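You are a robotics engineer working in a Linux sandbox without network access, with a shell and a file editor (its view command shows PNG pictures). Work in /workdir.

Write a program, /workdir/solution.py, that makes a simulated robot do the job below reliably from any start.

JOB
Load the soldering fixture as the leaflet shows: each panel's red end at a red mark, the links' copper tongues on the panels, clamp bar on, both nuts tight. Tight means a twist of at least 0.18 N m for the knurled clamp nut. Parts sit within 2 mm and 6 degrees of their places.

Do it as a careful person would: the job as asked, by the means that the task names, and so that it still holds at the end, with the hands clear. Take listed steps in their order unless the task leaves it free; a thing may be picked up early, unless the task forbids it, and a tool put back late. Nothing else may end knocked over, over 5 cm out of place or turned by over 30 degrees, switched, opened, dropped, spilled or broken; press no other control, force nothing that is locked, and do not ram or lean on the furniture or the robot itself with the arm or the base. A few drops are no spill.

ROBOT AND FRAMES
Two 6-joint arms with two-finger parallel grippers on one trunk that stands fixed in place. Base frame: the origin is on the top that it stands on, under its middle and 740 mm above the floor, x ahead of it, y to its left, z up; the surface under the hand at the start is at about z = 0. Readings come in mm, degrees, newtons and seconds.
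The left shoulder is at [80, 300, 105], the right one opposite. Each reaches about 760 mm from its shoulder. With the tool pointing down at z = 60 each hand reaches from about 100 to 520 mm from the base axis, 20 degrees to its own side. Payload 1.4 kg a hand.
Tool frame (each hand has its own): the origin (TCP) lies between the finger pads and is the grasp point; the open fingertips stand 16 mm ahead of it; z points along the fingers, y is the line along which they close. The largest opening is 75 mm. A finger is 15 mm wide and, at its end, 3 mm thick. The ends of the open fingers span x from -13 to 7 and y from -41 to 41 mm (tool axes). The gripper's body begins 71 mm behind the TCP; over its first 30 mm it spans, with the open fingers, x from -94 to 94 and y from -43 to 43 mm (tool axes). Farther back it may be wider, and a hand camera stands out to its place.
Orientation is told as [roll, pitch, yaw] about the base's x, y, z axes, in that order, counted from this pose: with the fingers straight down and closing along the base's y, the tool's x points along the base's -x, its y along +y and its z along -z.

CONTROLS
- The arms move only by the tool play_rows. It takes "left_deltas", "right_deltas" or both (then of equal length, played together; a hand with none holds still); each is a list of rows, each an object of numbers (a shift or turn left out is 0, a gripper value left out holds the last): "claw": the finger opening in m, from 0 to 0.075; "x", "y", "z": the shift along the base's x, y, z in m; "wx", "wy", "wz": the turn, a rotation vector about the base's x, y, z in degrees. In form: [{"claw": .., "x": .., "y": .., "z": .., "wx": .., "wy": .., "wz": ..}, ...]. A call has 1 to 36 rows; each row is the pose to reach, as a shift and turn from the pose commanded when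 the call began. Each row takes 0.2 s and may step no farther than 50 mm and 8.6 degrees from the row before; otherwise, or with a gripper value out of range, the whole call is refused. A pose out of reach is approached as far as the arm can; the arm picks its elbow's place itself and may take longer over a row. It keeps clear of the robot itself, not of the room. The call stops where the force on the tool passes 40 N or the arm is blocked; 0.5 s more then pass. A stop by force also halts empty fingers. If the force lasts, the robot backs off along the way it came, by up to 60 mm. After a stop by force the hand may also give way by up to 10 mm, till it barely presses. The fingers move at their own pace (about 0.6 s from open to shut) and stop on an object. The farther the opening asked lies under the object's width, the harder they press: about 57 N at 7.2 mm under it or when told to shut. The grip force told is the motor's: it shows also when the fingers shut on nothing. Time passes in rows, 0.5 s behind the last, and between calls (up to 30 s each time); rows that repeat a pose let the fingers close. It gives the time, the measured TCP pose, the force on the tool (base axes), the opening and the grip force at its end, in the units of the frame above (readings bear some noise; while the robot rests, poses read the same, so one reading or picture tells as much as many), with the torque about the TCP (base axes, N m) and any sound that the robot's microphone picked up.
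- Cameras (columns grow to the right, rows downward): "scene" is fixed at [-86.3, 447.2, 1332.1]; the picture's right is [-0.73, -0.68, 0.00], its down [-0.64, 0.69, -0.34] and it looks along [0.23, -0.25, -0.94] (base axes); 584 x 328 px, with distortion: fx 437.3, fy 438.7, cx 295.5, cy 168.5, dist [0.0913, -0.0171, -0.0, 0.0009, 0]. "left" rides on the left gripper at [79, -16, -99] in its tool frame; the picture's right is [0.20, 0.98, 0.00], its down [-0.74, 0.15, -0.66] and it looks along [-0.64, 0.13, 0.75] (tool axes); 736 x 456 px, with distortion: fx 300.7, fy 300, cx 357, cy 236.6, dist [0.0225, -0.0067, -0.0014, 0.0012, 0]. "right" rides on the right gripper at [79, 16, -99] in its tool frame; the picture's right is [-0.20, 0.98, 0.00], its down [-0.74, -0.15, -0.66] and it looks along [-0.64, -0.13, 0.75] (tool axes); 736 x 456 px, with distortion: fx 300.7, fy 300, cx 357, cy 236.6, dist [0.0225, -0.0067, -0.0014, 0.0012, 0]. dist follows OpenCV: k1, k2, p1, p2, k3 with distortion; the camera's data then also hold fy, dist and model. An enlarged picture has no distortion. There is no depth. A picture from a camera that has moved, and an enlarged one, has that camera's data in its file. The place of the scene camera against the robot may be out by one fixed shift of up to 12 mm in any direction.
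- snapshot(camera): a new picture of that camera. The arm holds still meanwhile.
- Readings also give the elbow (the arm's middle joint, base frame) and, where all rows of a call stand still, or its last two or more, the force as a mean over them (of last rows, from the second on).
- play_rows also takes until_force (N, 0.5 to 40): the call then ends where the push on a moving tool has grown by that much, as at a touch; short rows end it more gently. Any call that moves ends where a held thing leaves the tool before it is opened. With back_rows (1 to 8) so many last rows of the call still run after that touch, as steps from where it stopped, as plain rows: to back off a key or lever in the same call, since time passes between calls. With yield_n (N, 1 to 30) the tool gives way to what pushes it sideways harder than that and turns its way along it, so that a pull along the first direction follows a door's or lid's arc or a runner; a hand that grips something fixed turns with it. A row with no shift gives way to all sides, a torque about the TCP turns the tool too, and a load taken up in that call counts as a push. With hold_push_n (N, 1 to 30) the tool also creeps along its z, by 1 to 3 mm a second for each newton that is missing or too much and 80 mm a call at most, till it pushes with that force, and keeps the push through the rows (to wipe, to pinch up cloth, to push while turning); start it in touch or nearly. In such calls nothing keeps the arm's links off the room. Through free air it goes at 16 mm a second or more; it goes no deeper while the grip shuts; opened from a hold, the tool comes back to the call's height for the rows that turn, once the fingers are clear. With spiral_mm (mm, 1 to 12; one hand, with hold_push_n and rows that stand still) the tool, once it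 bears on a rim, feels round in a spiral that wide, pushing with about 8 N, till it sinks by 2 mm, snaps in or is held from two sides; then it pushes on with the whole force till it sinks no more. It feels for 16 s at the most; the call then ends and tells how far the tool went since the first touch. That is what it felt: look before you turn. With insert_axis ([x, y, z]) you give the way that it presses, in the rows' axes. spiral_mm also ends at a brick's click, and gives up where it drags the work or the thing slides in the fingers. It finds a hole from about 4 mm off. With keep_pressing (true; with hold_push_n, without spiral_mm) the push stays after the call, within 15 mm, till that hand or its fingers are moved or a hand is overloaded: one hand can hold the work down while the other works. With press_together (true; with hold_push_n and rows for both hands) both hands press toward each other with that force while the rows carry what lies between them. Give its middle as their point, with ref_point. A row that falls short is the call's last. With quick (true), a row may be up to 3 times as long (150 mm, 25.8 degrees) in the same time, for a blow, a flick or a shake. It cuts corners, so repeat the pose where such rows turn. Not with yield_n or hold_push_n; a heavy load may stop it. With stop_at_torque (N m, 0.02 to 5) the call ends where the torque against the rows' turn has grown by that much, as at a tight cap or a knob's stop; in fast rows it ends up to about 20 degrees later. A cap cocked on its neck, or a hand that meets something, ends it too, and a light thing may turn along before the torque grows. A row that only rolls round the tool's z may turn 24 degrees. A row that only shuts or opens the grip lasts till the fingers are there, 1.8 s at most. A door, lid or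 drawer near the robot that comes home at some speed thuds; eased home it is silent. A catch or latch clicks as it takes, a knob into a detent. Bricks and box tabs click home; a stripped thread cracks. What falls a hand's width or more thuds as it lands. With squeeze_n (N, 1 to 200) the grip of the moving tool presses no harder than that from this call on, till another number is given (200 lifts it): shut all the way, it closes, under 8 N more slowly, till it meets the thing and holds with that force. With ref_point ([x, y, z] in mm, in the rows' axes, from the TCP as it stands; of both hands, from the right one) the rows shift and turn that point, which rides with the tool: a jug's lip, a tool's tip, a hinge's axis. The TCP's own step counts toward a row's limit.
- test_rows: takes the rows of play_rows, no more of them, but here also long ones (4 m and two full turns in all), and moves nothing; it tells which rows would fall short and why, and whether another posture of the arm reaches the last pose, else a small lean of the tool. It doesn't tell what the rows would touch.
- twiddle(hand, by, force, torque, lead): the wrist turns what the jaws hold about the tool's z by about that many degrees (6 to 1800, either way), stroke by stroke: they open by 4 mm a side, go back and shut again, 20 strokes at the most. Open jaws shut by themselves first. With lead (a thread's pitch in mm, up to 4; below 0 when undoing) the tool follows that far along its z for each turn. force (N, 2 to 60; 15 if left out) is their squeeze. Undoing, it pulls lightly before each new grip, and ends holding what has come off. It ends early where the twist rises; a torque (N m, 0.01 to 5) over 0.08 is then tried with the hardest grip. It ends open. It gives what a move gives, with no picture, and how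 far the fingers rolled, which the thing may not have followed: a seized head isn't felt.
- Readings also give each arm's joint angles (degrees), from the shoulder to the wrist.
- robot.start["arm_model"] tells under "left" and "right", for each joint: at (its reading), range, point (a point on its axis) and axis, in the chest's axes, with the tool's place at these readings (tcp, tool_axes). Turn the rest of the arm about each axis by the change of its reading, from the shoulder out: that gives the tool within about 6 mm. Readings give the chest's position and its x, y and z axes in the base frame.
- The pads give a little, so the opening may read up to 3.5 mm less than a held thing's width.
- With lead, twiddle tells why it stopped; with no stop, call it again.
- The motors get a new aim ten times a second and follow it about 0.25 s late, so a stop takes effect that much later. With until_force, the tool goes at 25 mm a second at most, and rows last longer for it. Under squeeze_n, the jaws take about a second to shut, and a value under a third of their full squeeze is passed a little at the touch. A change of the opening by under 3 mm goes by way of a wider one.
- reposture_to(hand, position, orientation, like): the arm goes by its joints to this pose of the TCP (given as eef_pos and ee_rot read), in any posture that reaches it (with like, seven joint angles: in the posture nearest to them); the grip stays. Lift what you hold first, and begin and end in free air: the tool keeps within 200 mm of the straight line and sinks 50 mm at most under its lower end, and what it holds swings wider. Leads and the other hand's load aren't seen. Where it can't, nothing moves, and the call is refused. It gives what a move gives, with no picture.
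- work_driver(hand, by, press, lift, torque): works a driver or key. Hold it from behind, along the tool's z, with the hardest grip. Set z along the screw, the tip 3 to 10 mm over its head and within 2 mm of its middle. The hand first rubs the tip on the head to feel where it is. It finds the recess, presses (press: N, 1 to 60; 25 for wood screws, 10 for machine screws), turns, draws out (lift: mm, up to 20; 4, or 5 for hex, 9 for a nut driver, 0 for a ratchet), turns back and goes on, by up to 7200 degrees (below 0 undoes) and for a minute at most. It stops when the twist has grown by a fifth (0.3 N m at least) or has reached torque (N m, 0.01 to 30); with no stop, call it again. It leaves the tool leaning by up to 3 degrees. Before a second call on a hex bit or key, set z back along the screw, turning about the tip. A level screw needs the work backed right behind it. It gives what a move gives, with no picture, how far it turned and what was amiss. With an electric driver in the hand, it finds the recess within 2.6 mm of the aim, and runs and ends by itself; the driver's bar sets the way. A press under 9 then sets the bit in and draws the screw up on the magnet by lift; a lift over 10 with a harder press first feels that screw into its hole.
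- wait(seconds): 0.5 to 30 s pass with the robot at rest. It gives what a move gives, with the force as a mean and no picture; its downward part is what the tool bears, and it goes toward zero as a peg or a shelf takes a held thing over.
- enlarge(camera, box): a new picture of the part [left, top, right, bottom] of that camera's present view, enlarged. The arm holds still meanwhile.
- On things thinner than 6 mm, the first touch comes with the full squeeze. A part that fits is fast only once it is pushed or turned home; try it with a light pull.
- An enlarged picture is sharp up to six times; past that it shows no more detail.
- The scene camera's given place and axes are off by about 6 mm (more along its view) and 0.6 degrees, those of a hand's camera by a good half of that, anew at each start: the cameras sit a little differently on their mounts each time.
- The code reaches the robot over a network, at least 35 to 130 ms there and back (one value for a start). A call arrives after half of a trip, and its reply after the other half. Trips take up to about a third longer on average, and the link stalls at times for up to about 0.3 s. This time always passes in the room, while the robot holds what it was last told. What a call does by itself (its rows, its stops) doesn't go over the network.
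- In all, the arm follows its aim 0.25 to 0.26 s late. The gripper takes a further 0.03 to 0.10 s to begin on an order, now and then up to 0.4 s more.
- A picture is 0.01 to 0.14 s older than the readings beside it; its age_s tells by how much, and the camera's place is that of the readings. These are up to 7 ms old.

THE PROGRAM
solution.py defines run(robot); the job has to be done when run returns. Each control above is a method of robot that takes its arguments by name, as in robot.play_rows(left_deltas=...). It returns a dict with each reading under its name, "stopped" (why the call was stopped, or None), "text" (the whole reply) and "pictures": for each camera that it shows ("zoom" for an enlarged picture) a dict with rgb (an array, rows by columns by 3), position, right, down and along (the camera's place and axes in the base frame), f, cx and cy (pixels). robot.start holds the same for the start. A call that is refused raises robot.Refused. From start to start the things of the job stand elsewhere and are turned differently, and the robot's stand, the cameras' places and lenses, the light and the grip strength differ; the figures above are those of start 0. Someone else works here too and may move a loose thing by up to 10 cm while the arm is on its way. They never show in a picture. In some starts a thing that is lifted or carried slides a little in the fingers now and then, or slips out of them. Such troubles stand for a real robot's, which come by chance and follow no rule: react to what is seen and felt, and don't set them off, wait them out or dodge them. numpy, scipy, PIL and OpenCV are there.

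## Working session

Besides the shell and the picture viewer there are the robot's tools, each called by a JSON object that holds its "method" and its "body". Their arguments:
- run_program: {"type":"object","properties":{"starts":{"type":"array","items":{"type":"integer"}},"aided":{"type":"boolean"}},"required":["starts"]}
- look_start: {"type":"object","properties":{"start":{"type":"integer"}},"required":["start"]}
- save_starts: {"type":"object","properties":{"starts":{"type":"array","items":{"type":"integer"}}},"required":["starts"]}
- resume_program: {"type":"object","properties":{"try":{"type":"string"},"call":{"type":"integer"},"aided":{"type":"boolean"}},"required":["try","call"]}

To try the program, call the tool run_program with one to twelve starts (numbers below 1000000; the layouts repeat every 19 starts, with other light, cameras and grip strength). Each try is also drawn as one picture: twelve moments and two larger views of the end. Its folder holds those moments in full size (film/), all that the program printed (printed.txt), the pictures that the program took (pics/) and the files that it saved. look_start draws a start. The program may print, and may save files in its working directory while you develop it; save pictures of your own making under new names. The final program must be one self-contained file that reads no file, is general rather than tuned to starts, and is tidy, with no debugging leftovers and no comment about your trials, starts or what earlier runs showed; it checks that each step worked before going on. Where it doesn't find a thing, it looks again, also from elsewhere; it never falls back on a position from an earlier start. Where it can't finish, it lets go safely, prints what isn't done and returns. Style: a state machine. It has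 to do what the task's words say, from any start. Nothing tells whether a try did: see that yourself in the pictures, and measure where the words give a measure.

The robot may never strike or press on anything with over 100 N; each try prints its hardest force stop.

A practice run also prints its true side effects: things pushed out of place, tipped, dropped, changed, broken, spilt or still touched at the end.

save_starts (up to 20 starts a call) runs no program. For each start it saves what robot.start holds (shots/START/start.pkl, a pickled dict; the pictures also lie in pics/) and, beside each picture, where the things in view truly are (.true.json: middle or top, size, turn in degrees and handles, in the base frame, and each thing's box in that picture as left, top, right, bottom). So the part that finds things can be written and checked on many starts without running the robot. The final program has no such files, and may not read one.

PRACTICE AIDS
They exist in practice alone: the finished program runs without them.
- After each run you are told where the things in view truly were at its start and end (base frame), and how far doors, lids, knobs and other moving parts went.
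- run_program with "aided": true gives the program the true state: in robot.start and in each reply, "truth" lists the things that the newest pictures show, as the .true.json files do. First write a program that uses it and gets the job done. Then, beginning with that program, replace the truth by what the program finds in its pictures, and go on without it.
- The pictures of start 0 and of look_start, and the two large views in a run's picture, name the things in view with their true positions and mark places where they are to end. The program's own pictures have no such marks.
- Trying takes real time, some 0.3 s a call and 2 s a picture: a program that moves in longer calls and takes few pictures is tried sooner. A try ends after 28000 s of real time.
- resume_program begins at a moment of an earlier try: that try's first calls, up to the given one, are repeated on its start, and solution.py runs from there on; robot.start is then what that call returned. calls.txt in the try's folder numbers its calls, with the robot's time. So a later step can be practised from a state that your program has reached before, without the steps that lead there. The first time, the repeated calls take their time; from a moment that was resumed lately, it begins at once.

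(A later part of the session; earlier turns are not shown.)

```bash
cd /workdir && cat src/f_arm.py src/g_bench.py
```

```text
# ----------------------------------------------------------------------------------------------
# One arm with its gripper and camera.
# ----------------------------------------------------------------------------------------------

FINGER_TIP = 16.0
FULL_OPENING = 75.0
ROAMING_HEIGHT = 80.0     # of an empty hand's TCP
CLEAR_OF_TRUNK = 180.0    # the x beyond which a hand cannot meet the beam that carries the arms
LEAFLET_FOOT = 410.0      # the x beyond which the leaflet's board may stand
LEAFLET_SLOPE = 0.53      # at which that board leans back


class Setback(Exception):
    """A step did not work; the state machine lets go, looks again and retries."""


class Stopped(Setback):
    """A move ended early: the hand met something, or lost what it held."""


def overhang(pose):
    """How far the gripper's body reaches into the space where the leaflet may stand."""
    corners = apply(pose, box(-94, 94, -72, 72, -71, -101))
    return max(0.0, (corners[:, 0] - LEAFLET_SLOPE * corners[:, 2]).max() - LEAFLET_FOOT)


class Arm:
    def __init__(self, robot, side, readings, calibration):
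        self.robot, self.side, self.readings, self.calibration = robot, side, readings, calibration
        self.linkage = Linkage(robot.start["arm_model"][side], robot.start["chest position"])
        self.outward = math.copysign(1, self.linkage.base[1])
        self.start_pose, self.failed_poses = self.read_pose, []
        self.lens = View(robot.start["pictures"][side])
        self.given_mount = self.mount = inverse(self.read_pose) @ self.lens.read_pose

    @property
    def read_pose(self):
        roll, pitch, yaw = self.readings[f"{self.side}_ee_rot"]
        return (shift(*self.readings[f"{self.side}_eef_pos"])
                @ turn(z=yaw) @ turn(y=pitch) @ turn(x=roll) @ TOOL_DOWN)

    @property
    def pose(self):
        """Where the tool truly is, as far as the calibration tells."""
        return self.calibration.true_pose(self, self.read_pose)

    @property
    def opening(self):
        return self.readings[f"{self.side}_grip_width"]

    @property
    def force(self):
        return np.array(self.readings[f"{self.side}_force"])

    @property
    def torque(self):
        return np.array(self.readings[f"{self.side}_wrist_torque"])

    @property
    def tip_torque(self):
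        return self.torque - np.cross(self.pose[:3, 2] * FINGER_TIP / 1000, self.force)

    @property
    def twist(self):
        """The torque against a clockwise turn about the vertical, in N m."""
        return self.torque[2]

    def angles_for(self, pose):
        return self.calibration.read_angles(self, pose)

    def as_read(self, pose):
        return self.linkage.pose(self.angles_for(pose))

    def margin(self, pose):
        return self.linkage.margin(self.angles_for(pose))

    def room(self, pose):
        """How many mm the camera and the wrist have to spare from the arms' bases and the camera pole."""
        base = self.linkage.base[:2]
        posts = np.array([base, base * (1, -1), (0, 0)])
        gaps = np.linalg.norm(self.extent(pose)[:, None] - posts, axis=2)
        return float((gaps - ((85, 110, 75), (128, 140, 95))).min())

    def can_reach(self, pose):
        return self.margin(pose) > 2 and self.room(pose) > 0

    def meets_body(self, pose, opening):
        """Close to the trunk, asks the robot itself whether the hand can get there with its fingers so far open."""
        if pose[0, 3] > CLEAR_OF_TRUNK and self.room(pose) > 30:
            return False
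        start, end = self.read_pose, self.as_read(shift(z=-2) @ pose)
        way = self.way(start, at_height(end, ROAMING_HEIGHT), np.arange(1, 9) / 8) + [end]
        text = self.call("test_rows", **self.rows(steps_along(start, way), opening))["text"]
        return f"{len(way)} (row" in text and "other arm" not in text

    def way(self, start, end, shares):
        """Poses between two, bowed away from the arm's base and from the leaflet."""
        least, most = min(self.room(start), self.room(end), 15), max(overhang(start), overhang(end))
        poses = [shift(*unit((place_of(pose) - self.linkage.base)[:2]) * 1.2 * max(0.0, least - self.room(pose))) @ pose
                 for pose in self.linkage.path(start, end, shares)]
        return [shift(x=min(0.0, most - overhang(pose))) @ pose for pose in poses]

    def extent(self, pose):
        """The camera and the wrist, seen from above."""
        return apply(pose, [place_of(self.given_mount), self.linkage.wrist])[:, :2]

    def call(self, control, **arguments):
        try:
            reply = getattr(self.robot, control)(**arguments)
        except self.robot.Refused as refusal:
            raise Setback(f"{control} was refused: {refusal}") from refusal
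        self.readings.update(reply)
        return reply

    def rows(self, steps, opening=None):
        rows = [dict(zip(("x", "y", "z", "wx", "wy", "wz"), map(float, np.r_[step[:3] / 1000, step[3:]])))
                for step in np.array(steps, float)]
        if opening is not None:
            rows[0]["claw"] = opening / 1000
        return {f"{self.side}_deltas": rows}

    def play(self, steps, opening=None, **options):
        reply = self.call("play_rows", **self.rows(steps, opening), **options)
        if reply["stopped"]:
            raise Stopped(f"the {self.side} arm was {reply['stopped']}")
        shortfall = re.search(r"short by ([\d.]+) mm and ([\d.]+) degrees", reply["text"])
        trace("reach", shortfall and [line for line in reply["text"].splitlines() if "out of reach" in line])
        if shortfall and max(float(shortfall[1]), float(shortfall[2])) > 8:
            raise Setback(f"the {self.side} hand cannot get there")

    def set_opening(self, opening, **options):
        self.play([np.zeros(6)], opening, **options)

    def move(self, goal, opening=None, pace=40.0):
        """Goes to a true pose, by at most pace mm a row."""
        start, end = self.read_pose, self.as_read(goal)
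        rough = self.way(start, end, np.linspace(0, 1, 9))
        steps = np.array([difference(b, a) for a, b in zip(rough, rough[1:])]).reshape(-1, 2, 3)
        count = math.ceil(8 * (np.linalg.norm(steps, axis=2) / (pace, 7.5)).max() + 1e-6)
        sizes = np.ones(count) if count < 3 else np.r_[0.5, np.ones(count - 1), 0.5, 0.2]
        poses = self.way(start, end, np.cumsum(sizes) / sizes.sum())
        while poses:
            batch, poses = poses[:22], poses[22:]
            self.play([difference(pose, start) for pose in batch], opening)
            start, opening = batch[-1], None

    def follow(self, poses, opening=None):
        """Goes through true poses, one a row."""
        if poses:
            self.play(steps_along(self.read_pose, map(self.as_read, poses)), opening, quick=True)

    @contextlib.contextmanager
    def pressing(self, push):
        """Gives a function that takes the hand to a pose while it pushes down with about that force."""
        aim, lead = self.pose, np.zeros(3)

        def aim_at(pose):
            nonlocal aim
            step, aim = difference(self.as_read(pose), self.as_read(aim)), pose
            self.play([step / 2, step], quick=True)

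        def press_to(pose):
            behind = difference(aim, self.pose)[:2] - lead[:2]
            lead[:] = np.clip(lead + 0.6 * np.r_[behind, self.force[2] - push], (-12, -12, -40), (12, 12, 0))
            aim_at(shift(*lead) @ pose)

        try:
            yield press_to
        except Stopped:
            aim = self.pose
            raise
        finally:
            aim_at(self.pose)

    def swivel(self, axis, goal, opening):
        """Goes to a pose by turning round a vertical axis, with the open fingers about a thing on it."""
        angle = (self.linkage.angles(goal) - self.linkage.angles(self.pose))[[0, 5]].sum()
        sizes = np.r_[0.5, np.ones(math.ceil(abs(angle) / 18)), 0.5, 0.2]
        turns_left = (np.cumsum(sizes) / sizes.sum() - 1) * angle
        self.follow([axis @ turn(z=left) @ inverse(axis) @ goal for left in turns_left], opening)
        self.settle(goal, 2.5)

    def touch_down(self, goal):
        """Lowers the hand, a little past the goal if need be, until something bears it."""
        height = math.inf
        with contextlib.suppress(Stopped):
            while goal[2, 3] - 6 < self.pose[2, 3] < height - 1.5:
                height = self.pose[2, 3]
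                self.move(at_height(goal, height - 4), pace=2)

    def travel(self, goal, height, opening=None):
        """Rises to a height, crosses over at it on this side of the leaflet and comes down to the goal."""
        if length(difference(goal, self.pose)[:2]) > 12 or length(difference(goal, self.pose)[3:]) > 12:
            first, last = (at_height(pose, max(pose[2, 3], height)) for pose in (self.pose, goal))
            stages = [self.pose, first, shift(x=-overhang(first)) @ first, shift(x=-overhang(last)) @ last, last]
            for before, stage in zip(stages, stages[1:]):
                if min(length(difference(stage, before)), length(difference(stage, goal))) > 5:
                    self.move(stage)
        self.move(goal, opening)

    def lookout(self, swing, radius=270.0, roll=-90.0):
        """A high pose to look from; swing and roll count away from the other arm."""
        return (shift(*self.linkage.base[:2]) @ turn(z=swing * self.outward) @ shift(radius, 0, 135)
                @ turn(z=roll * self.outward) @ TOOL_DOWN)

    def park(self):
        if length(difference(self.lookout(45), self.pose)) > 25:
            self.travel(self.lookout(45), ROAMING_HEIGHT)

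    def settle(self, goal, tolerance):
        """Corrects what friction leaves over, until the readings say that the goal is reached."""
        for _ in range(3):
            error = difference(goal, self.pose)
            if max(length(error[:2]), abs(error[2]) / 1.5, length(error[3:]) / 1.5) < tolerance:
                return
            self.move(goal, pace=15)

    def look(self, at=None, zoom=1.6):
        """A view from the hand's camera: all of it, or enlarged round a point of the base frame."""
        camera = self.pose @ self.mount
        if at is None:
            view = View(self.call("snapshot", camera=self.side)["pictures"][self.side])
        else:
            area = self.lens.area(apply(inverse(camera), at), zoom)
            view = View(self.call("enlarge", camera=self.side, box=area)["pictures"]["zoom"])
        view.pose = camera
        view.fingers = [(finger_shape(round(self.opening) + 0.01), inverse(self.mount))]
        return view

    def fit_mount(self, view):
        """Finds how the camera sits on the gripper from the open fingers' outline."""
        fit = Fit(view, finger_shape(FULL_OPENING), inverse(self.given_mount), (4, 4, 4, 0.2, 0.2, 0.2),
                  reaches=(36, 20, 12, 8, 4, 3), spacing=4)
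        if fit.share < 0.8:
            return False
        self.mount = inverse(fit.pose)
        return True
# ----------------------------------------------------------------------------------------------
# What is known of the bench: the fixture, its places, the loose parts and the free table.
# ----------------------------------------------------------------------------------------------

GRID = 10.0
TABLE_CELLS = np.moveaxis(np.mgrid[0:560:GRID, -820:820:GRID, 0:1], 0, -1)[:, :, 0]


@dataclasses.dataclass(eq=False)
class Place:
    name: str
    kind: Kind
    pose: np.ndarray     # in the fixture's frame
    filled: bool = False
    screwing_arm: Arm = None     # once its nut is on the thread
    play: np.ndarray = dataclasses.field(default_factory=shift)     # how its part sits in it
    setbacks: int = 0

    def home(self, fixture, part):
        """Of the poses in which a part fills this place, the one nearest to the part's own."""
        if self.kind is NUTS:
            return fixture @ self.pose @ turn(z=yaw_of(inverse(fixture) @ part))
        return min((fixture @ self.pose @ turn(z=twin) for twin in self.kind.twins),
                   key=lambda pose: length(difference(pose, part)))

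    def error(self, fixture, part):
        return difference(inverse(self.home(fixture, part)) @ part, np.eye(4))

    def offset(self, fixture, part):
        """How far a part's ends or holes are to the side of where they belong."""
        error = self.error(fixture, part)
        return length(error[:2]) + self.kind.span * math.radians(abs(error[5]))

    def holds(self, fixture, part, slack=0.0):
        error = self.error(fixture, part)
        return length(error[:2]) < 1.7 + slack and -4 < error[2] < 1.6 + slack and length(error[3:]) < 3 + slack


@dataclasses.dataclass(eq=False)
class Part:
    kind: Kind
    pose: np.ndarray     # in the base frame
    merit: float = 0.0
    rim: np.ndarray = ()     # points of the tray's rim close by
    jammed: bool = False     # on that rim


def leaflet_places():
    """The places in the leaflet's order; a panel's +x end is red, a link's tongues point along +y."""
    places = [Place(f"panel {i + 1}", PANELS, shift(0, NEST_Y[i], PAD_TOP) @ turn(z=90 - 90 * MARK_SIDE[i]))
              for i in (0, 2, 4, 1, 3)]
    places += [Place(f"link between panels {i + 1} and {i + 2}", LINKS,
                     shift(-MARK_SIDE[i] * PIN_X, NEST_Y[i] - 29, PLATE_TOP) @ turn(z=-90 * MARK_SIDE[i]))
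               for i in (0, 2, 1, 3)]
    places.append(Place("clamp bar", BARS, shift(z=BAR_SEAT) @ turn(z=90)))
    return places + [Place(f"nut beside panel {n}", NUTS, shift(0, y, NUT_SEAT))
                     for n, y in ((1, STUD_Y), (5, -STUD_Y))]


class Bench:
    def __init__(self):
        self.calibration = Calibration()
        self.places = leaflet_places()
        self.parts = []
        self.assembly = FIXTURE
        self.bare = np.zeros(TABLE_CELLS.shape[:2], bool)

    @property
    def fixture(self):
        return self.calibration.fixture()

    def loose(self, kind):
        return [part for part in self.parts if part.kind is kind]

    def open_places(self, kind):
        return [place for place in self.places if place.kind is kind and not place.filled]

    def lacks(self, kind):
        return len(self.loose(kind)) < len(self.open_places(kind))

    def pinned(self, place):
        """Whether a later part lies on this place's part, so that it cannot have left."""
        later = [other for other in self.places[self.places.index(place):] if other.filled and other.kind is not place.kind]
        return place.kind is not LINKS and any(other.kind is not LINKS or abs(other.pose[1, 3] - place.pose[1, 3]) < 40
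                                               for other in later)

    def forget(self, part):
        self.parts = [other for other in self.parts if other is not part and self.open_places(other.kind)]

    def shape_with(self, places):
        """One shape of the fixture and the parts in these places, to be recognised as a whole."""
        solids = fixture_solids([place.pose[1, 3] for place in places if place.kind is PANELS])
        for place in places:
            for corners, material in place.kind.shape.solids:
                look = STEEL if place.kind in (BARS, NUTS) else SHADED if material == DARK else material
                solids.append((apply(place.pose @ place.play, corners), look))
        return Shape(solids)

    def update_assembly(self):
        self.assembly = self.shape_with([place for place in self.places if place.filled])

    def sight_fixture(self, arm, view, others=(), learn=True):
        """The fixture's pose as this view has it; the sighting also refines the calibration."""
        for span in (7.5, 25):
            fit = locate(view, self.assembly, [self.fixture], (8, 8, 8, 1.5, 1.5, 1.5), others, span)
            trace("fixture", view, fit, self.fixture)
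            if good(fit, 0.62 if span < 10 else 0.5, 60):
                if learn and good(fit, 0.8, 150):
                    self.calibration.add(arm, inverse(arm.mount @ fit.pose))
                    view.pose = arm.pose @ arm.mount
                return view.pose @ fit.pose
        raise Setback("the fixture is not seen where it should be")

    def shows_filled(self, view, fixture, place):
        """Whether a view from some way off shows a part in this place."""
        rest = self.shape_with([other for other in self.places if other.filled and other is not place])
        fit = locate(view, place.kind.shape, [fixture @ place.pose], (0.7, 0.7, 0.7, 1, 1, 1), [(rest, fixture)])
        trace("  inspect " + place.name, view, fit, fixture @ place.pose)
        return good(fit, 0.5 if place.kind is BARS else 0.68, 20) and place.holds(fixture, fit.world, slack=0.4)

    def scan(self, view):
        """Notes the loose parts and the bare table that a view shows; gives the parts seen."""
        pixels = view.pixels(TABLE_CELLS)
        near = np.linalg.norm(TABLE_CELLS - place_of(view.pose), axis=2) < 2.2 * view.pose[2, 3]
        paint = np.where(view.inside(pixels, 6) & near, paint_of(view.colours(pixels)), NOTHING)
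        self.bare = (self.bare | (paint == MAT)) & ~np.isin(paint, (RED, WOOD, BLUE, CELL))
        seen = []
        for kind in KINDS:
            filled = [place for place in self.places if place.kind is kind and (place.filled or place.screwing_arm)]
            expected, places = [part.pose for part in self.loose(kind)], self.open_places(kind)
            upset = any(place.setbacks >= 1 for place in self.places if place.kind is kind)
            for fit in kind.find(view, expected, upset) if places else ():
                red_mark = kind is NUTS and 60 < tilt_of(fit.world) < 120 and self.on_fixture(fit.world)
                if not red_mark and all(kind.gap(self.fixture @ place.pose, fit.world) > 15 for place in filled):
                    seen.append(self.note(kind, fit, view))
                    trace("  seen " + kind.name, view, fit)
        # A part that fails to show right beside one that does is the same one, misjudged from afar.
        self.parts = [part for part in self.parts if part in seen or not any(
            other.kind is part.kind and part.kind.gap(other.pose, part.pose) < 45 for other in seen)]
        return seen

    def note(self, kind, fit, view):
        same = [part for part in self.loose(kind) if kind is BARS or kind.gap(part.pose, fit.world) < max(kind.width, 20)]
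        part = same[0] if same else Part(kind, fit.world, -math.inf)
        self.parts = [other for other in self.parts if other not in same] + [part]
        if fit.merit > 0.8 * part.merit or fit.merit > 30 and kind.gap(part.pose, fit.world) > 12:
            part.pose, part.merit = fit.world, fit.merit
            part.rim = tray_rim(view, fit.world)
        return part

    def clearance(self, points, but):
        """How far these points stay from the fixture, its load, the other loose parts and the tray's rim."""
        things = [(self.assembly, self.fixture)]
        things += [(part.kind.shape, part.pose) for part in self.parts if part is not but]
        to_rim = np.linalg.norm(points[:, None] - but.rim, axis=2).min() - 2 if len(but.rim) else math.inf
        return min(to_rim, *(shape.distance(apply(inverse(pose), points)) for shape, pose in things))

    def on_fixture(self, pose):
        return bool(np.all(np.abs(apply(inverse(self.fixture), place_of(pose))[:2]) < (75, 190)))

    def is_bare(self, points):
        cells = np.clip(np.round((points - TABLE_CELLS[0, 0])[:, :2] / GRID), 0, np.array(self.bare.shape) - 1)
        return self.bare[tuple(cells.astype(int).T)]

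    def has_room(self, part, pose):
        """Whether a long part could lie so, on bare mat from end to end."""
        points = apply(pose, [(x, 0, 5) for x in np.linspace(-part.kind.radius, part.kind.radius, 25)])
        return self.is_bare(points).all() and self.clearance(points, part) > 20

    def free_spots(self, radius, but):
        """Points of the table with bare mat all round."""
        room = cv2.distanceTransform(np.pad(self.bare, 1).astype(np.uint8), cv2.DIST_L2, 5)[1:-1, 1:-1] * GRID
        spots = TABLE_CELLS[::2, ::2][room[::2, ::2] > radius]
        return [spot for spot in spots
                if spot[0] < LEAFLET_FOOT and self.clearance(np.array([spot + 5 * UP]), but) > radius]


def tray_rim(view, pose):
    """Points of the black tray's rim round a part, also where the part hides it."""
    cells = np.moveaxis(np.mgrid[-48:49:2, -48:49:2, 8:9], 0, -1)[:, :, 0] + (*pose[:2, 3], 0)
    pixels = view.pixels(cells)
    paint = paint_of(view.colours(pixels))
    hidden = np.isfinite(cast_all(view.fingers, view.rays(pixels.reshape(-1, 2)))[0]).reshape(paint.shape)
    hidden |= ~view.inside(pixels, 8)

    def near(mask, size=5):
        return cv2.dilate(mask.astype(np.uint8), np.ones((size, size), np.uint8)) > 0

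    dark = near(~near((paint != DARK) | near(hidden)))
    if dark.sum() < 60:
        return np.zeros((0, 3))
    tray = cv2.fillConvexPoly(np.zeros(dark.shape, np.uint8), cv2.convexHull(np.argwhere(dark)[:, ::-1]), 1) > 0
    return cells[tray & near(~tray) & ~near(hidden, 11)]


def tray_follows(before, after, link, lifted):
    """Whether the edge between tray and mat has moved with a link between two views of it."""
    cells = np.moveaxis(np.mgrid[-45:46:1.5, -60:61:1.5, 5:6], 0, -1)[:, :, 0]
    samples, hidden = [], np.zeros(cells.shape[:2], np.uint8)
    for view, tray, held in ((before, link, link), (after, link, lifted), (after, lifted, lifted)):
        pixels = view.pixels(apply(tray, cells))
        depth, _ = cast_all(view.fingers + [(LINK, inverse(view.pose) @ held)], view.rays(pixels.reshape(-1, 2)))
        hidden |= np.isfinite(depth).reshape(hidden.shape) | ~view.inside(pixels)
        samples.append(paint_of(view.colours(pixels)) == MAT)
    shown = cv2.dilate(hidden, np.ones((5, 5), np.uint8)) == 0
    if_resting, if_following = (np.sum((sample != samples[0]) & shown) for sample in samples[1:])
    trace("follows", if_resting, if_following, shown.sum())
    return bool(if_resting > 1.5 * if_following + 12)
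```

```bash
cd /workdir && cat src/h_plan.py
```

```text
# ----------------------------------------------------------------------------------------------
# Planning: where to look from, which hand takes which part how, and where it puts it down.
# ----------------------------------------------------------------------------------------------

CARRY_HEIGHT = STUD_TOP + 11       # of a carried part's underside
STEEPEST_LEAN = 22.0               # of a hand that goes along with a part which lies aslant
TURNING_LEAN = 37.0                # either way, of a hand that stands a fallen part up
STROKE_STEP, STROKE_ROWS = 12, 14  # of the hand as it turns a nut
ROCKING_ANGLE = 24                 # of a link that is jammed on the tray's rim
TRAY_FLOOR = 4.0
RELAY_COST = 30.0
IMPOSSIBLE = 1e4


@dataclasses.dataclass(eq=False)
class Plan:
    arm: Arm
    part: Part
    grasp: np.ndarray    # the tool's pose in the part's frame
    goal: np.ndarray     # the part's pose at the end, in the base frame
    direct: bool         # whether the goal is the part's place, rather than a spot on the table
    cost: float


def in_sight(arm, pose, points):
    """How large these points' surroundings would show in the hand's camera; 0 where hidden."""
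    seen = apply(inverse(pose @ arm.mount), points)
    hidden = np.isfinite(finger_shape(FULL_OPENING).cast(inverse(arm.mount), seen)[0])
    return (arm.lens.inside(arm.lens.project(seen), 35) & ~hidden) * 300 / np.linalg.norm(seen, axis=1)


def lookout_settings(arm):
    settings = itertools.product(range(-75, 91, 15), (200, 260, 320), range(-90, 91, 45))
    return [np.array(setting) for setting in settings
            if arm.margin(arm.lookout(*setting)) > 3 and arm.room(arm.lookout(*setting)) > 30]


def lookouts(arm, points, avoid=None):
    """Poses with a good view of the points, the best first, each unlike the ones before it.

    avoid: the other arm, if it is not parked.
    """
    def apart(pose):
        return np.linalg.norm(arm.extent(pose)[:, None] - avoid.extent(avoid.pose), axis=2).min() > 170

    settings = [setting for setting in lookout_settings(arm) if avoid is None or apart(arm.lookout(*setting))]
    settings.sort(key=lambda setting: -in_sight(arm, arm.lookout(*setting), points).sum())
    while settings:
        best = settings[0]
        yield arm.lookout(*best)
        settings = [setting for setting in settings if length((setting - best) / (30, 100, 70)) > 1]


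def search_round(arms, arm, middle, reach):
    """(arm, pose) after (arm, pose) that together cover the table, beginning round a point of it."""
    cells = TABLE_CELLS[6:46:3, ::3].reshape(-1, 3)
    interest = 1 / (1 + (np.linalg.norm(cells - middle, axis=1) / reach) ** 4)
    options = [(other, other.lookout(*setting)) for other in arms for setting in lookout_settings(other)]
    cover = np.array([np.clip(3 * in_sight(*option, cells) - 2, 0, 0.85) for option in options])
    while True:
        best = np.argmax(cover @ interest * [1.0 if other is arm else 0.6 for other, _ in options])
        yield options[best]
        arm, interest, cover[best] = options[best][0], interest * (1 - cover[best]), 0


def strain(arm, part_pose, grasp):
    """How awkward it is to hold a part so and to lift it: 0 if easy, IMPOSSIBLE if it can't be done."""
    tool = part_pose @ grasp
    lifted = shift(z=max(CARRY_HEIGHT - part_pose[2, 3], ROAMING_HEIGHT - tool[2, 3])) @ tool
    margin, room = min(arm.margin(tool) - 2, arm.margin(lifted)), arm.room(tool)
    if margin < 1 or room < 0:
        return IMPOSSIBLE
    failures = sum(length(difference(tool, pose)) < 12 for pose in arm.failed_poses)
    cramp = max(0.0, 30 - room, CLEAR_OF_TRUNK - tool[0, 3])
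    return max(0.0, 8 - margin) + cramp / 6 + overhang(tool) / 3 + 15 * failures


def lies_flat(kind, pose):
    """Whether this is a panel with no room under its edges, so that the fingertips have to touch the table."""
    return kind is PANELS and pose[2, 3] < 8


def grasps(kind, pose):
    """The ways to hold a part that lies so, as (grasp, cost). A leaning hand reaches farther."""
    tip = 0.0 if lies_flat(kind, pose) else kind.tip_height
    yaws = range(0, 360, 15) if kind is NUTS else (0, 180)
    leans = (0,) if lies_flat(kind, pose) else kind.leans
    rightings = (max(0.0, tilt_of(pose) - STEEPEST_LEAN), tilt_of(pose)) if tilt_of(pose) > 10 else (0.0,)
    for righting, yaw, lean, aside in itertools.product(rightings, yaws, leans, kind.asides):
        tips = shift(aside, 0, tip + abs(lean) / 12) @ turn(*righting * unit(np.cross(UP, pose[2, :3]))) @ turn(z=yaw)
        grasp = tips @ shift(-max(lean, 0) / 4.5) @ turn(y=lean) @ shift(x=-1.5, z=FINGER_TIP) @ TOOL_DOWN
        skew = max(abs((pose @ grasp)[2, 1]), abs(grasp[2, 1]))
        yield grasp, (abs(lean) + righting) / 2 + abs(aside) / 2.5 + 250 * max(0.0, skew - 0.12)


def crowding(bench, part, tool):
    """The cost of what stands where the open fingers come down to take a part."""
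    sweep = np.linspace(part.kind.width / 2 + 2, part.kind.opening / 2 + 4, 4)
    points = apply(tool, [(x, side * y, z) for side in (-1, 1) for y in sweep
                          for x, z in ((6, 16), (0, 16), (-6, 16), (6, 6), (-14, 6), (-24, -4))])
    return 3 * max(0.0, 4 - bench.clearance(points, but=part)) ** 1.5


def ways_to_take(bench, arms, part):
    """(arm, grasp, cost) for each way to pick a part up. The first arm is the one at work."""
    for (grasp, cost), arm in itertools.product(grasps(part.kind, part.pose), arms):
        cost += strain(arm, part.pose, grasp) + (0 if arm is arms[0] else 2)
        if cost < IMPOSSIBLE and not arm.meets_body(part.pose @ grasp, part.kind.opening):
            yield arm, grasp, cost + crowding(bench, part, part.pose @ grasp)


def direct_plans(bench, part, place, ways):
    goals = [bench.fixture @ place.pose @ turn(z=twin) for twin in place.kind.twins]
    if place.kind is BARS:
        goals = [place.home(bench.fixture, part.pose)]
    if place.kind is NUTS:
        ways = [way for way in ways if tilt_of(way[1] @ TOOL_DOWN) < 5]
    for (arm, grasp, cost), goal in itertools.product(ways, goals):
        cost += strain(arm, goal, grasp) + length((place_of(goal) - arm.linkage.base)[:2]) / 200
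        if place.kind is NUTS and cost < IMPOSSIBLE:
            cost += (abs(arm.angles_for(goal @ grasp)[5]) / 30 + length(place_of(goal) - arm.linkage.base) / 100
                     + min(strain(arm, goal @ turn(z=yaw), grasp) for yaw in (-85, 85)))
        if cost < IMPOSSIBLE:
            yield Plan(arm, part, grasp, goal, True, cost)


def cheapest(plans):
    return min(plans, key=lambda plan: plan.cost, default=None)


def relay_plan(bench, arms, part, place, ways):
    """A move to a free spot of the table from which one of the hands can bring the part home."""
    kind, home = part.kind, bench.fixture @ place.pose
    on_table = list(grasps(kind, np.eye(4)))[::6 * len(kind.leans) if kind is NUTS else 1]
    finishes = [cheapest(direct_plans(bench, part, place, [(arm, *grasp)])) for arm in arms for grasp in on_table]
    finishes = [finish for finish in finishes if finish]
    if kind is NUTS:
        ways = [way for arm in arms for way in sorted((way for way in ways if way[0] is arm), key=lambda way: way[2])[:1]]
    yaws = [yaw_of(place.home(bench.fixture, part.pose))] if kind is BARS else range(0, 360, 30)

    def detour(spot):
        return (length(spot - place_of(part.pose)) + length(spot - place_of(home))) / 100

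    best = None
    for spot in sorted(bench.free_spots(min(kind.radius, 36) + 12, but=part), key=detour):
        if best and best.cost < detour(spot) + 4:
            break
        for goal in (shift(*spot) @ turn(z=yaw) for yaw in yaws):
            first = cheapest(Plan(arm, part, grasp, goal, False, cost + strain(arm, goal, grasp))
                             for arm, grasp, cost in ways)
            if first and first.cost < IMPOSSIBLE and finishes and (kind is not BARS or bench.has_room(part, goal)):
                first.cost += detour(spot) + min(last.cost + strain(last.arm, goal, last.grasp) for last in finishes)
                if first.cost < (best.cost if best else IMPOSSIBLE):
                    best = best if first.arm.meets_body(goal @ first.grasp, kind.opening) else first
    return best


def tipping_frames(kind, pose):
    """Frames in a fallen part's middle, with z up and y an axis about which it turns back upright."""
    axes = [np.cross(pose[:3, 2], UP)]
    if kind is LINKS:
        axes = [pose[:3, 0] * math.copysign(1, axes[0] @ pose[:3, 0])]
    elif tilt_of(pose) > 160:
        axes = [turn(z=yaw)[:3, 0] for yaw in range(0, 360, 45)]
    for axis in map(unit, axes):
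        across = unit(np.cross(axis, UP))
        attitude = rotation_vector(np.column_stack([across, axis, np.cross(across, axis)]))
        yield shift(*apply(pose, kind.middle)) @ turn(*attitude)


def standing_plan(bench, arms, part):
    """A move that turns a fallen part toward upright; failing that, one to a spot where that can be done."""
    corners, lean = part.kind.shape.corners, min(tilt_of(part.pose) / 2, TURNING_LEAN)
    depth = np.clip(apply(part.pose, part.kind.middle)[2] - apply(part.pose, corners)[:, 2].min() - 4, 1.5, 5)
    spots = sorted((spot for spot in bench.free_spots(50, but=part) if spot[0] > CLEAR_OF_TRUNK + 20),
                   key=lambda spot: length(spot - place_of(part.pose)))
    turnings = (False,) if bench.on_fixture(part.pose) else (True, False)

    def is_easy(arm, pose, grasp):
        return strain(arm, pose, grasp) < 8 and bench.clearance(apply(pose @ grasp, HAND_OUTLINE), part) > 2

    for turning, arm, frame, flip in itertools.product(turnings, arms, tipping_frames(part.kind, part.pose), (0, 180)):
        lying = inverse(frame) @ part.pose
        leaning, upright = (inverse(lying) @ turn(y=-angle) @ turn(z=flip) @ shift(z=FINGER_TIP - depth) @ TOOL_DOWN
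                            for angle in (lean, 0))
        grasp, lying = (leaning, turn(y=2 * lean) @ lying) if turning else (upright, lying)
        if is_easy(arm, part.pose, grasp) if turning else strain(arm, part.pose, grasp) < IMPOSSIBLE:
            for spot, yaw in itertools.product(spots, range(0, 360, 30)):
                goal = shift(*spot - UP * apply(lying, corners)[:, 2].min()) @ turn(z=yaw) @ lying
                if is_easy(arm, goal, leaning) and is_easy(arm, goal, grasp):
                    return Plan(arm, part, grasp, goal, False, RELAY_COST)
    return None


def plan_for(bench, arms, part, place, takers):
    """The move that brings a part to a place, or else nearer to it, in one of the takers' hands."""
    if part.kind.has_fallen(part.pose):
        return standing_plan(bench, takers, part)
    ways = list(ways_to_take(bench, takers, part))
    plan = cheapest(direct_plans(bench, part, place, ways))
    if plan and plan.cost < RELAY_COST + min(cost for _, _, cost in ways):
        return plan
    return relay_plan(bench, arms, part, place, ways) or plan


def choose_plan(bench, arms, place):
    """The next move for a place, sharing the parts out so that few need a second grip."""
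    parts, costs = bench.loose(place.kind), []
    for part in parts:
        ways = [] if part.kind.has_fallen(part.pose) else list(ways_to_take(bench, arms, part))
        costs.append([min([plan.cost for plan in direct_plans(bench, part, other, ways)] + [RELAY_COST])
                      for other in bench.open_places(place.kind)])
    chosen = linear_sum_assignment(np.transpose(costs))[1][0]
    order = sorted(range(len(parts)),
                   key=lambda i: (not bench.on_fixture(parts[i].pose), parts[i].jammed, i != chosen, costs[i][0]))
    return next(filter(None, (plan_for(bench, arms, parts[i], place, arms) for i in order)), None)


def shove_plan(bench, arms, bar):
    """Draws the bar aside by an end that stands free; failing that, pushes it along until one does."""
    def crowding_at(tool):
        return crowding(bench, bar, bar.pose @ tool)

    plans = []
    for (middle, cost), end in itertools.product(grasps(BARS, bar.pose), (-1, 1)):
        grasp = shift(end * (BARS.radius - 13)) @ middle
        push = next((mm for mm in range(0, 120, 5) if crowding_at(shift(end * mm) @ grasp) < 3), IMPOSSIBLE)
        way = min((shift(y=-25), shift(y=25)), key=lambda way: crowding_at(way @ middle))
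        if push:
            ahead = apply(bar.pose, [(end * (BARS.radius + push + mm), 0, 0) for mm in (0, 10, 20)])
            cost += 40 + push + 30 * np.sum(~bench.is_bare(ahead))
            grasp, way = shift(-end * (BARS.radius + 20)) @ middle, shift(end * (push + 22))
        plans += [Plan(arm, bar, grasp, bar.pose @ way, False,
                       cost + strain(arm, bar.pose, grasp) + strain(arm, bar.pose @ way, grasp)) for arm in arms]
    return cheapest(plan for plan in plans if plan.cost < IMPOSSIBLE)


def rocking_ways(arm, link):
    """For each side to which it can be done: the poses of a hand that levers a link over one fingertip."""
    options, fingertips = [], {side: shift(y=-side * (LINKS.width / 2 + 2)) for side in (1, -1)}
    for lean, yaw in itertools.product((0, 8, 16), (0, 180)):
        grasp = turn(z=yaw) @ shift(-lean / 5, 0, lean / 12) @ turn(y=lean) @ shift(z=FINGER_TIP) @ TOOL_DOWN
        ways = [[level(link, TRAY_FLOOR + 2) @ fingertip @ turn(x=side * angle) @ inverse(fingertip) @ grasp
                 for angle in range(0, ROCKING_ANGLE + 1, 4)] for side, fingertip in fingertips.items()]
        options.append([way for way in ways if all(map(arm.can_reach, way))])
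    return max(options, key=len)


def stroke_start(arm, nut):
    """The grip on a nut from which the hand can turn it clockwise the farthest."""
    def grip(yaw):
        return nut @ turn(z=yaw) @ shift(z=NUTS.tip_height + FINGER_TIP) @ TOOL_DOWN

    yaws = range(0, 360, STROKE_STEP)
    reachable = {yaw for yaw in yaws if arm.can_reach(grip(yaw))}

    def merit(yaw):
        stroke = [(yaw - STROKE_STEP * row) % 360 for row in range(STROKE_ROWS + 2)]
        rows = len(list(itertools.takewhile(reachable.__contains__, stroke)))
        return rows, -abs(arm.angles_for(grip(stroke[len(stroke) // 2]))[5])

    return grip(max(yaws, key=merit))
```

```bash
cd /workdir && sed -n 1,320p src/i_job.py
```

```text
# ----------------------------------------------------------------------------------------------
# The job, as a state machine. Each state is a method that returns the next state.
# ----------------------------------------------------------------------------------------------

MOST_SETBACKS = 10       # for one place
THREAD_START = 6.0       # how far over its seat a nut sits when it is put on
THREAD_PITCH = 1.0
TIGHT_READING = 0.33     # N m: the twist asked for, the wrist's own friction and a margin
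ROCKING_PUSH = 18.0      # N: keeps the tray down while a jammed link is rocked
ROCKING_TORQUE = 1.1     # N m: keeps the levering fingertip under the force that is allowed


class State(enum.Enum):
    FIT_CAMERAS = enum.auto()
    FIND_FIXTURE = enum.auto()
    CALIBRATE_ARMS = enum.auto()
    SURVEY = enum.auto()
    CHOOSE = enum.auto()
    SEARCH = enum.auto()
    APPROACH = enum.auto()
    SHOVE = enum.auto()
    STAND_UP = enum.auto()
    LOOSEN = enum.auto()
    GRASP = enum.auto()
    CARRY = enum.auto()
    SET_DOWN = enum.auto()
    SEAT = enum.auto()
    TIGHTEN = enum.auto()
    VERIFY = enum.auto()
    INSPECT = enum.auto()
    RECOVER = enum.auto()
    FINISH = enum.auto()
    DONE = enum.auto()


class Job:
    def __init__(self, robot):
        self.bench = Bench()
        readings = dict(robot.start)
        self.arms = [Arm(robot, side, readings, self.bench.calibration) for side in ("left", "right")]
        self.place, self.plan = self.bench.places[0], None
        self.held = None     # the pose of the part in the hand, in the tool's frame
        self.failed_state = None
        self.last_seen = None     # where a part was when it went missing

    def run(self, state=State.FIT_CAMERAS):
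        while state is not State.DONE:
            trace("STATE", self, state)
            try:
                state = getattr(self, state.name.lower())()
            except Setback as setback:
                print(f"Setback with the {self.place.name}: {setback}.")
                self.place.setbacks += 1
                if state is not State.RECOVER:
                    self.failed_state = state
                state = State.RECOVER if self.place.setbacks <= MOST_SETBACKS + 2 else State.FINISH

    @property
    def arm(self):
        """The arm at work."""
        return self.arms[0]

    @property
    def kind(self):
        return self.place.kind

    def use(self, arm):
        """Makes this the arm at work, with the other one out of its way."""
        if arm is not self.arm:
            self.arms.reverse()
        self.arms[1].park()

    def look_from(self, arm, pose):
        self.use(arm)
        arm.travel(pose, ROAMING_HEIGHT, FULL_OPENING)
        return arm.look()

    # Getting to know the robot and the bench.

    def fit_cameras(self):
        for arm in self.arms:
            for swing, roll in ((25, -90), (50, -45), (75, -90), (40, 0), (0, -90)):
                arm.travel(arm.lookout(swing, roll=roll), ROAMING_HEIGHT, FULL_OPENING)
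                if arm.fit_mount(arm.look()):
                    break
            trace("mount", arm.side, swing, difference(arm.mount, arm.given_mount))
        return State.FIND_FIXTURE

    def find_fixture(self):
        for radius, swing, arm in itertools.product((240, 310), (-10, -40, 20, -60, 45), self.arms):
            view = self.look_from(arm, arm.lookout(swing, radius))
            fit = find_fixture(view, angle_doubt=4.0)
            trace("find", view, fit)
            if fit:
                self.bench.calibration.begin(fit.world, self.arms)
                return State.CALIBRATE_ARMS
        print("The fixture was not found.")
        return State.FINISH

    def calibrate_arms(self):
        points = apply(self.bench.fixture, list(itertools.product((-55, 0, 55), range(-170, 171, 34), [PLATE_TOP])))
        for arm in list(self.arms):
            sightings = 0
            for pose in itertools.islice(lookouts(arm, points), 7):
                view = self.look_from(arm, pose)
                fit = find_fixture(view, 2.0 if sightings else 4.0, near=self.bench.fixture)
                trace("calibrate", view, fit)
                if fit:
                    self.bench.calibration.add(arm, inverse(arm.mount @ fit.pose))
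                    view.pose = arm.pose @ arm.mount
                    self.bench.scan(view)
                    sightings += 1
                if sightings == 3:
                    break
        return State.SURVEY

    def look_for(self, kinds, middle, reach, looks):
        for arm, pose in itertools.islice(search_round(self.arms, self.arm, middle, reach), looks):
            if not any(self.bench.lacks(kind) for kind in kinds):
                break
            self.bench.scan(self.look_from(arm, pose))

    def survey(self):
        self.look_for(KINDS, place_of(self.bench.fixture), reach=450, looks=12)
        return State.CHOOSE

    # Fetching a part.

    def choose(self):
        self.place = next((place for place in self.bench.places if not place.filled), self.place)
        if self.place.filled or self.place.setbacks > MOST_SETBACKS:
            return State.FINISH
        if self.place.screwing_arm:
            return State.TIGHTEN
        if self.bench.lacks(self.kind) and self.last_seen is not None or not self.bench.loose(self.kind):
            return State.SEARCH
        self.plan = choose_plan(self.bench, self.arms, self.place)
        trace("plan", self.place.name, self.plan)
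        if not self.plan:
            self.bench.parts = [part for part in self.bench.parts if part.kind is not self.kind]
            self.place.setbacks += 2
            raise Setback(f"no {self.kind.name} is within reach")
        return State.APPROACH

    def search(self):
        middle, reach = (place_of(self.bench.fixture), 450) if self.last_seen is None else (self.last_seen, 110)
        self.look_for([self.kind], middle, reach, looks=14)
        self.last_seen = None
        if not self.bench.loose(self.kind):
            print(f"A {self.kind.name} was not found.")
            self.place.setbacks += 4
        return State.CHOOSE

    def lose_part(self, near):
        self.arm.failed_poses.append(self.plan.part.pose @ self.plan.grasp)
        self.bench.forget(self.plan.part)
        self.last_seen, self.plan = near * (1, 1, 0), None

    def approach(self):
        self.use(self.plan.arm)
        part, before = self.plan.part, place_of(self.plan.part.pose)
        part.merit = 0.0
        view = self.look_from(self.arm, at_height(part.pose @ self.plan.grasp, ROAMING_HEIGHT))
        gaps = {seen: length(place_of(seen.pose) - before) for seen in self.bench.scan(view) if seen.kind is self.kind}
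        if min(gaps.values(), default=math.inf) > (150 if self.kind is BARS else 45):
            self.lose_part(before)
            raise Setback("the part is not where it was")
        part = min(gaps, key=gaps.get)
        self.arm.set_opening(self.kind.opening)
        plan = plan_for(self.bench, self.arms, part, self.place, takers=[self.arm])
        trace("approach", place_of(part.pose) - before, plan)
        if not plan:
            raise Setback("the part lies otherwise than it seemed to")
        self.plan = plan
        if self.kind.has_fallen(part.pose):
            return State.STAND_UP
        if self.kind is BARS and part.pose[2, 3] < 9 and crowding(self.bench, part, part.pose @ plan.grasp) > 20:
            return State.SHOVE
        return State.LOOSEN if part.jammed else State.GRASP

    def shove(self):
        """The bar lies so close to something that no finger fits between: moves it on the table."""
        bar = self.plan.part
        plan = shove_plan(self.bench, self.arms, bar)
        trace("shove", plan, plan and plan.grasp)
        if not plan:
            raise Setback("there is no room for the fingers beside the bar")
        arm, way, self.plan, bar.merit = plan.arm, inverse(bar.pose) @ plan.goal, plan, 0.0
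        opening = BARS.opening if abs(plan.grasp[0, 3]) < BARS.radius else 0
        self.bench.scan(self.look_from(arm, at_height(bar.pose @ plan.grasp, ROAMING_HEIGHT)))
        arm.move(shift(z=BARS.height + 5) @ bar.pose @ plan.grasp, opening)
        arm.settle(level(bar.pose, 0) @ plan.grasp, 1.5)
        arm.set_opening(0, squeeze_n=BARS.squeeze)
        bar.pose = level(bar.pose, 0) @ way
        arm.settle(bar.pose @ plan.grasp, 6)
        trace("shoved", difference(bar.pose @ plan.grasp, arm.pose), arm.force, arm.opening)
        arm.set_opening(opening)
        arm.move(shift(z=BARS.height + 10) @ arm.pose)
        self.place.setbacks += 1
        return State.CHOOSE

    def straddle(self, opening):
        """Brings the fingers down on both sides of a fallen part, which may be almost as long as they are apart."""
        arm, part, grasp = self.arm, self.plan.part, self.plan.grasp
        arm.travel(shift(z=26) @ part.pose @ grasp, ROAMING_HEIGHT, opening)
        for attempt in range(12):
            self.see_under_hand(part, tilt_doubt=5)
            grip = part.pose @ grasp
            trace("straddle", apply(inverse(grip), place_of(arm.pose)))
            if abs(apply(inverse(grip), place_of(arm.pose))[1]) < 0.6 + 0.1 * attempt + (FULL_OPENING - opening) / 10:
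                arm.settle(grip, 1.5)
                trace("  down", difference(arm.pose, grip), arm.force)
                if arm.pose[2, 3] < grip[2, 3] + 4:
                    return
            arm.move(shift(z=21) @ grip, pace=6)
        raise Setback("the fingers do not get round the fallen part")

    def stand_up(self):
        """Takes a fallen part at both ends of the axis that it has tipped about, and turns it back."""
        arm, plan = self.arm, self.plan
        width = 2 * self.kind.shape.corners[:, 0].max()
        opening = min(width + 16, FULL_OPENING)
        self.straddle(opening)
        arm.set_opening(0, squeeze_n=self.kind.squeeze)
        trace("closed", arm.opening)
        if abs(arm.opening - width) > 4:
            raise Setback("the fingers did not close on the fallen part")
        arm.travel(shift(z=10) @ plan.goal @ plan.grasp, ROAMING_HEIGHT + 5)
        arm.touch_down(plan.goal @ plan.grasp)
        trace("stood", difference(arm.pose, plan.goal @ plan.grasp), arm.force)
        arm.set_opening(opening)
        arm.move(shift(z=30) @ arm.pose, pace=10)
        plan.part.pose, plan.part.merit, plan.part.rim = plan.goal, 0.0, ()
        self.place.setbacks += 0.5
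        return State.CHOOSE

    def hover(self):
        """Goes to just over the part and finds it anew from there."""
        kind, part = self.kind, self.plan.part
        over = part.pose @ self.plan.grasp @ shift(z=kind.tip_height - kind.height - 7)
        self.arm.travel(over, ROAMING_HEIGHT, kind.opening)
        return self.see_under_hand(part, tilt_doubt=kind.doubt_of(part.pose)[3] / 2)

    def see_under_hand(self, part, tilt_doubt):
        view, kind = self.arm.look(place_of(part.pose)), part.kind
        fit = locate(view, kind.shape, kind.either_way(part.pose), (4, 4, 3, tilt_doubt, tilt_doubt, 3), span=10)
        trace("pregrasp", view, fit, part.pose)
        if not good(fit, 0.6) or abs(difference(fit.world, part.pose)[5]) > 20:
            raise Setback("the part does not lie under the hand as it seemed to")
        part.pose = fit.world
        return view

    def rock(self, way, wander):
        """Grips a link, levers it over a fingertip that rests on the tray, and back. Gives the torque that it took.

        wander: how it has moved with the tray so far; the rocking draws it back.
        """
        arm, torques = self.arm, []
        arm.settle(wander @ way[0], 2.0)
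        with arm.pressing(ROCKING_PUSH) as press_to:
            press_to(wander @ way[0])
            arm.set_opening(0, squeeze_n=200)
            if not -4.5 < arm.opening - LINKS.width < 7:
                raise Setback("the fingers did not close on the link")
            for pose in way[1:]:
                press_to(pose)
                torques.append(abs(arm.tip_torque @ pose[:3, 0]))
                if torques[-1] > ROCKING_TORQUE:
                    break
            trace("rocked", np.array(torques) * 10, arm.force, difference(pose, arm.pose)[:3])
            for pose in way[:len(torques):2][::-1]:
                press_to(pose)
            trace("  back", arm.tip_torque @ pose[:3, 0], arm.force, difference(pose, arm.pose)[:3])
        arm.set_opening(LINKS.width + 12)
        return max(torques)

    def draw_outward(self, part):
        """Draws a jammed link, and the tray with it, just far enough from the arm's base to be rocked."""
        arm, grip = self.arm, part.pose @ self.plan.grasp
        outward = unit(arm.extent(grip)[0] - arm.linkage.base[:2])
        needed = next((mm for mm in range(0, 24, 2) if rocking_ways(arm, shift(*mm * outward) @ part.pose)), 24)
        part.pose = shift(*(needed + 6) * outward) @ part.pose
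        arm.settle(grip, 1.5)
        arm.set_opening(0, squeeze_n=LINKS.squeeze)
        arm.settle(part.pose @ self.plan.grasp, 2.0)
        arm.set_opening(LINKS.opening)

    def loosen(self):
        """A link that lies across the tray's rim may be jammed on it: rocks it until it gives easily."""
        arm, part, easy_strokes = self.arm, self.plan.part, 0
        self.hover()
        if not rocking_ways(arm, part.pose):
            self.draw_outward(part)
        origin = level(part.pose, 0)
        for way in itertools.islice(itertools.cycle(rocking_ways(arm, origin)), 40):
            torque = self.rock(way, level(part.pose, 0) @ inverse(origin))
            self.see_under_hand(part, tilt_doubt=8)
            easy_strokes = easy_strokes + 1 if torque < 0.4 * ROCKING_TORQUE else 0
            if easy_strokes == 2:
                arm.move(shift(z=LINKS.height + 7) @ arm.pose)
                return State.GRASP
        raise Setback("the link is jammed on the tray's rim")

    def grasp(self):
        arm, kind, part, grasp = self.arm, self.kind, self.plan.part, self.plan.grasp
        before = self.hover()
        goal = part.pose @ grasp
        if length(apply(inverse(goal), place_of(arm.pose))[:2]) > 3:
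            arm.settle(goal @ shift(z=kind.tip_height - kind.height - 5), 2.0)
        arm.settle(goal, 1.2)
        if lies_flat(kind, part.pose):
            arm.move(shift(z=-3) @ goal)
        trace("at grasp", difference(goal, arm.pose), arm.force)
        arm.set_opening(0, squeeze_n=kind.squeeze)
        trace("closed", arm.opening, difference(goal, arm.pose), arm.force, arm.readings[arm.side + "_finger_force"])
        self.held = inverse(grasp)
        if not self.holding():
            raise Setback("the fingers did not close on the part")
        if kind is LINKS:
            arm.move(goal @ shift(z=-17), pace=6)
```

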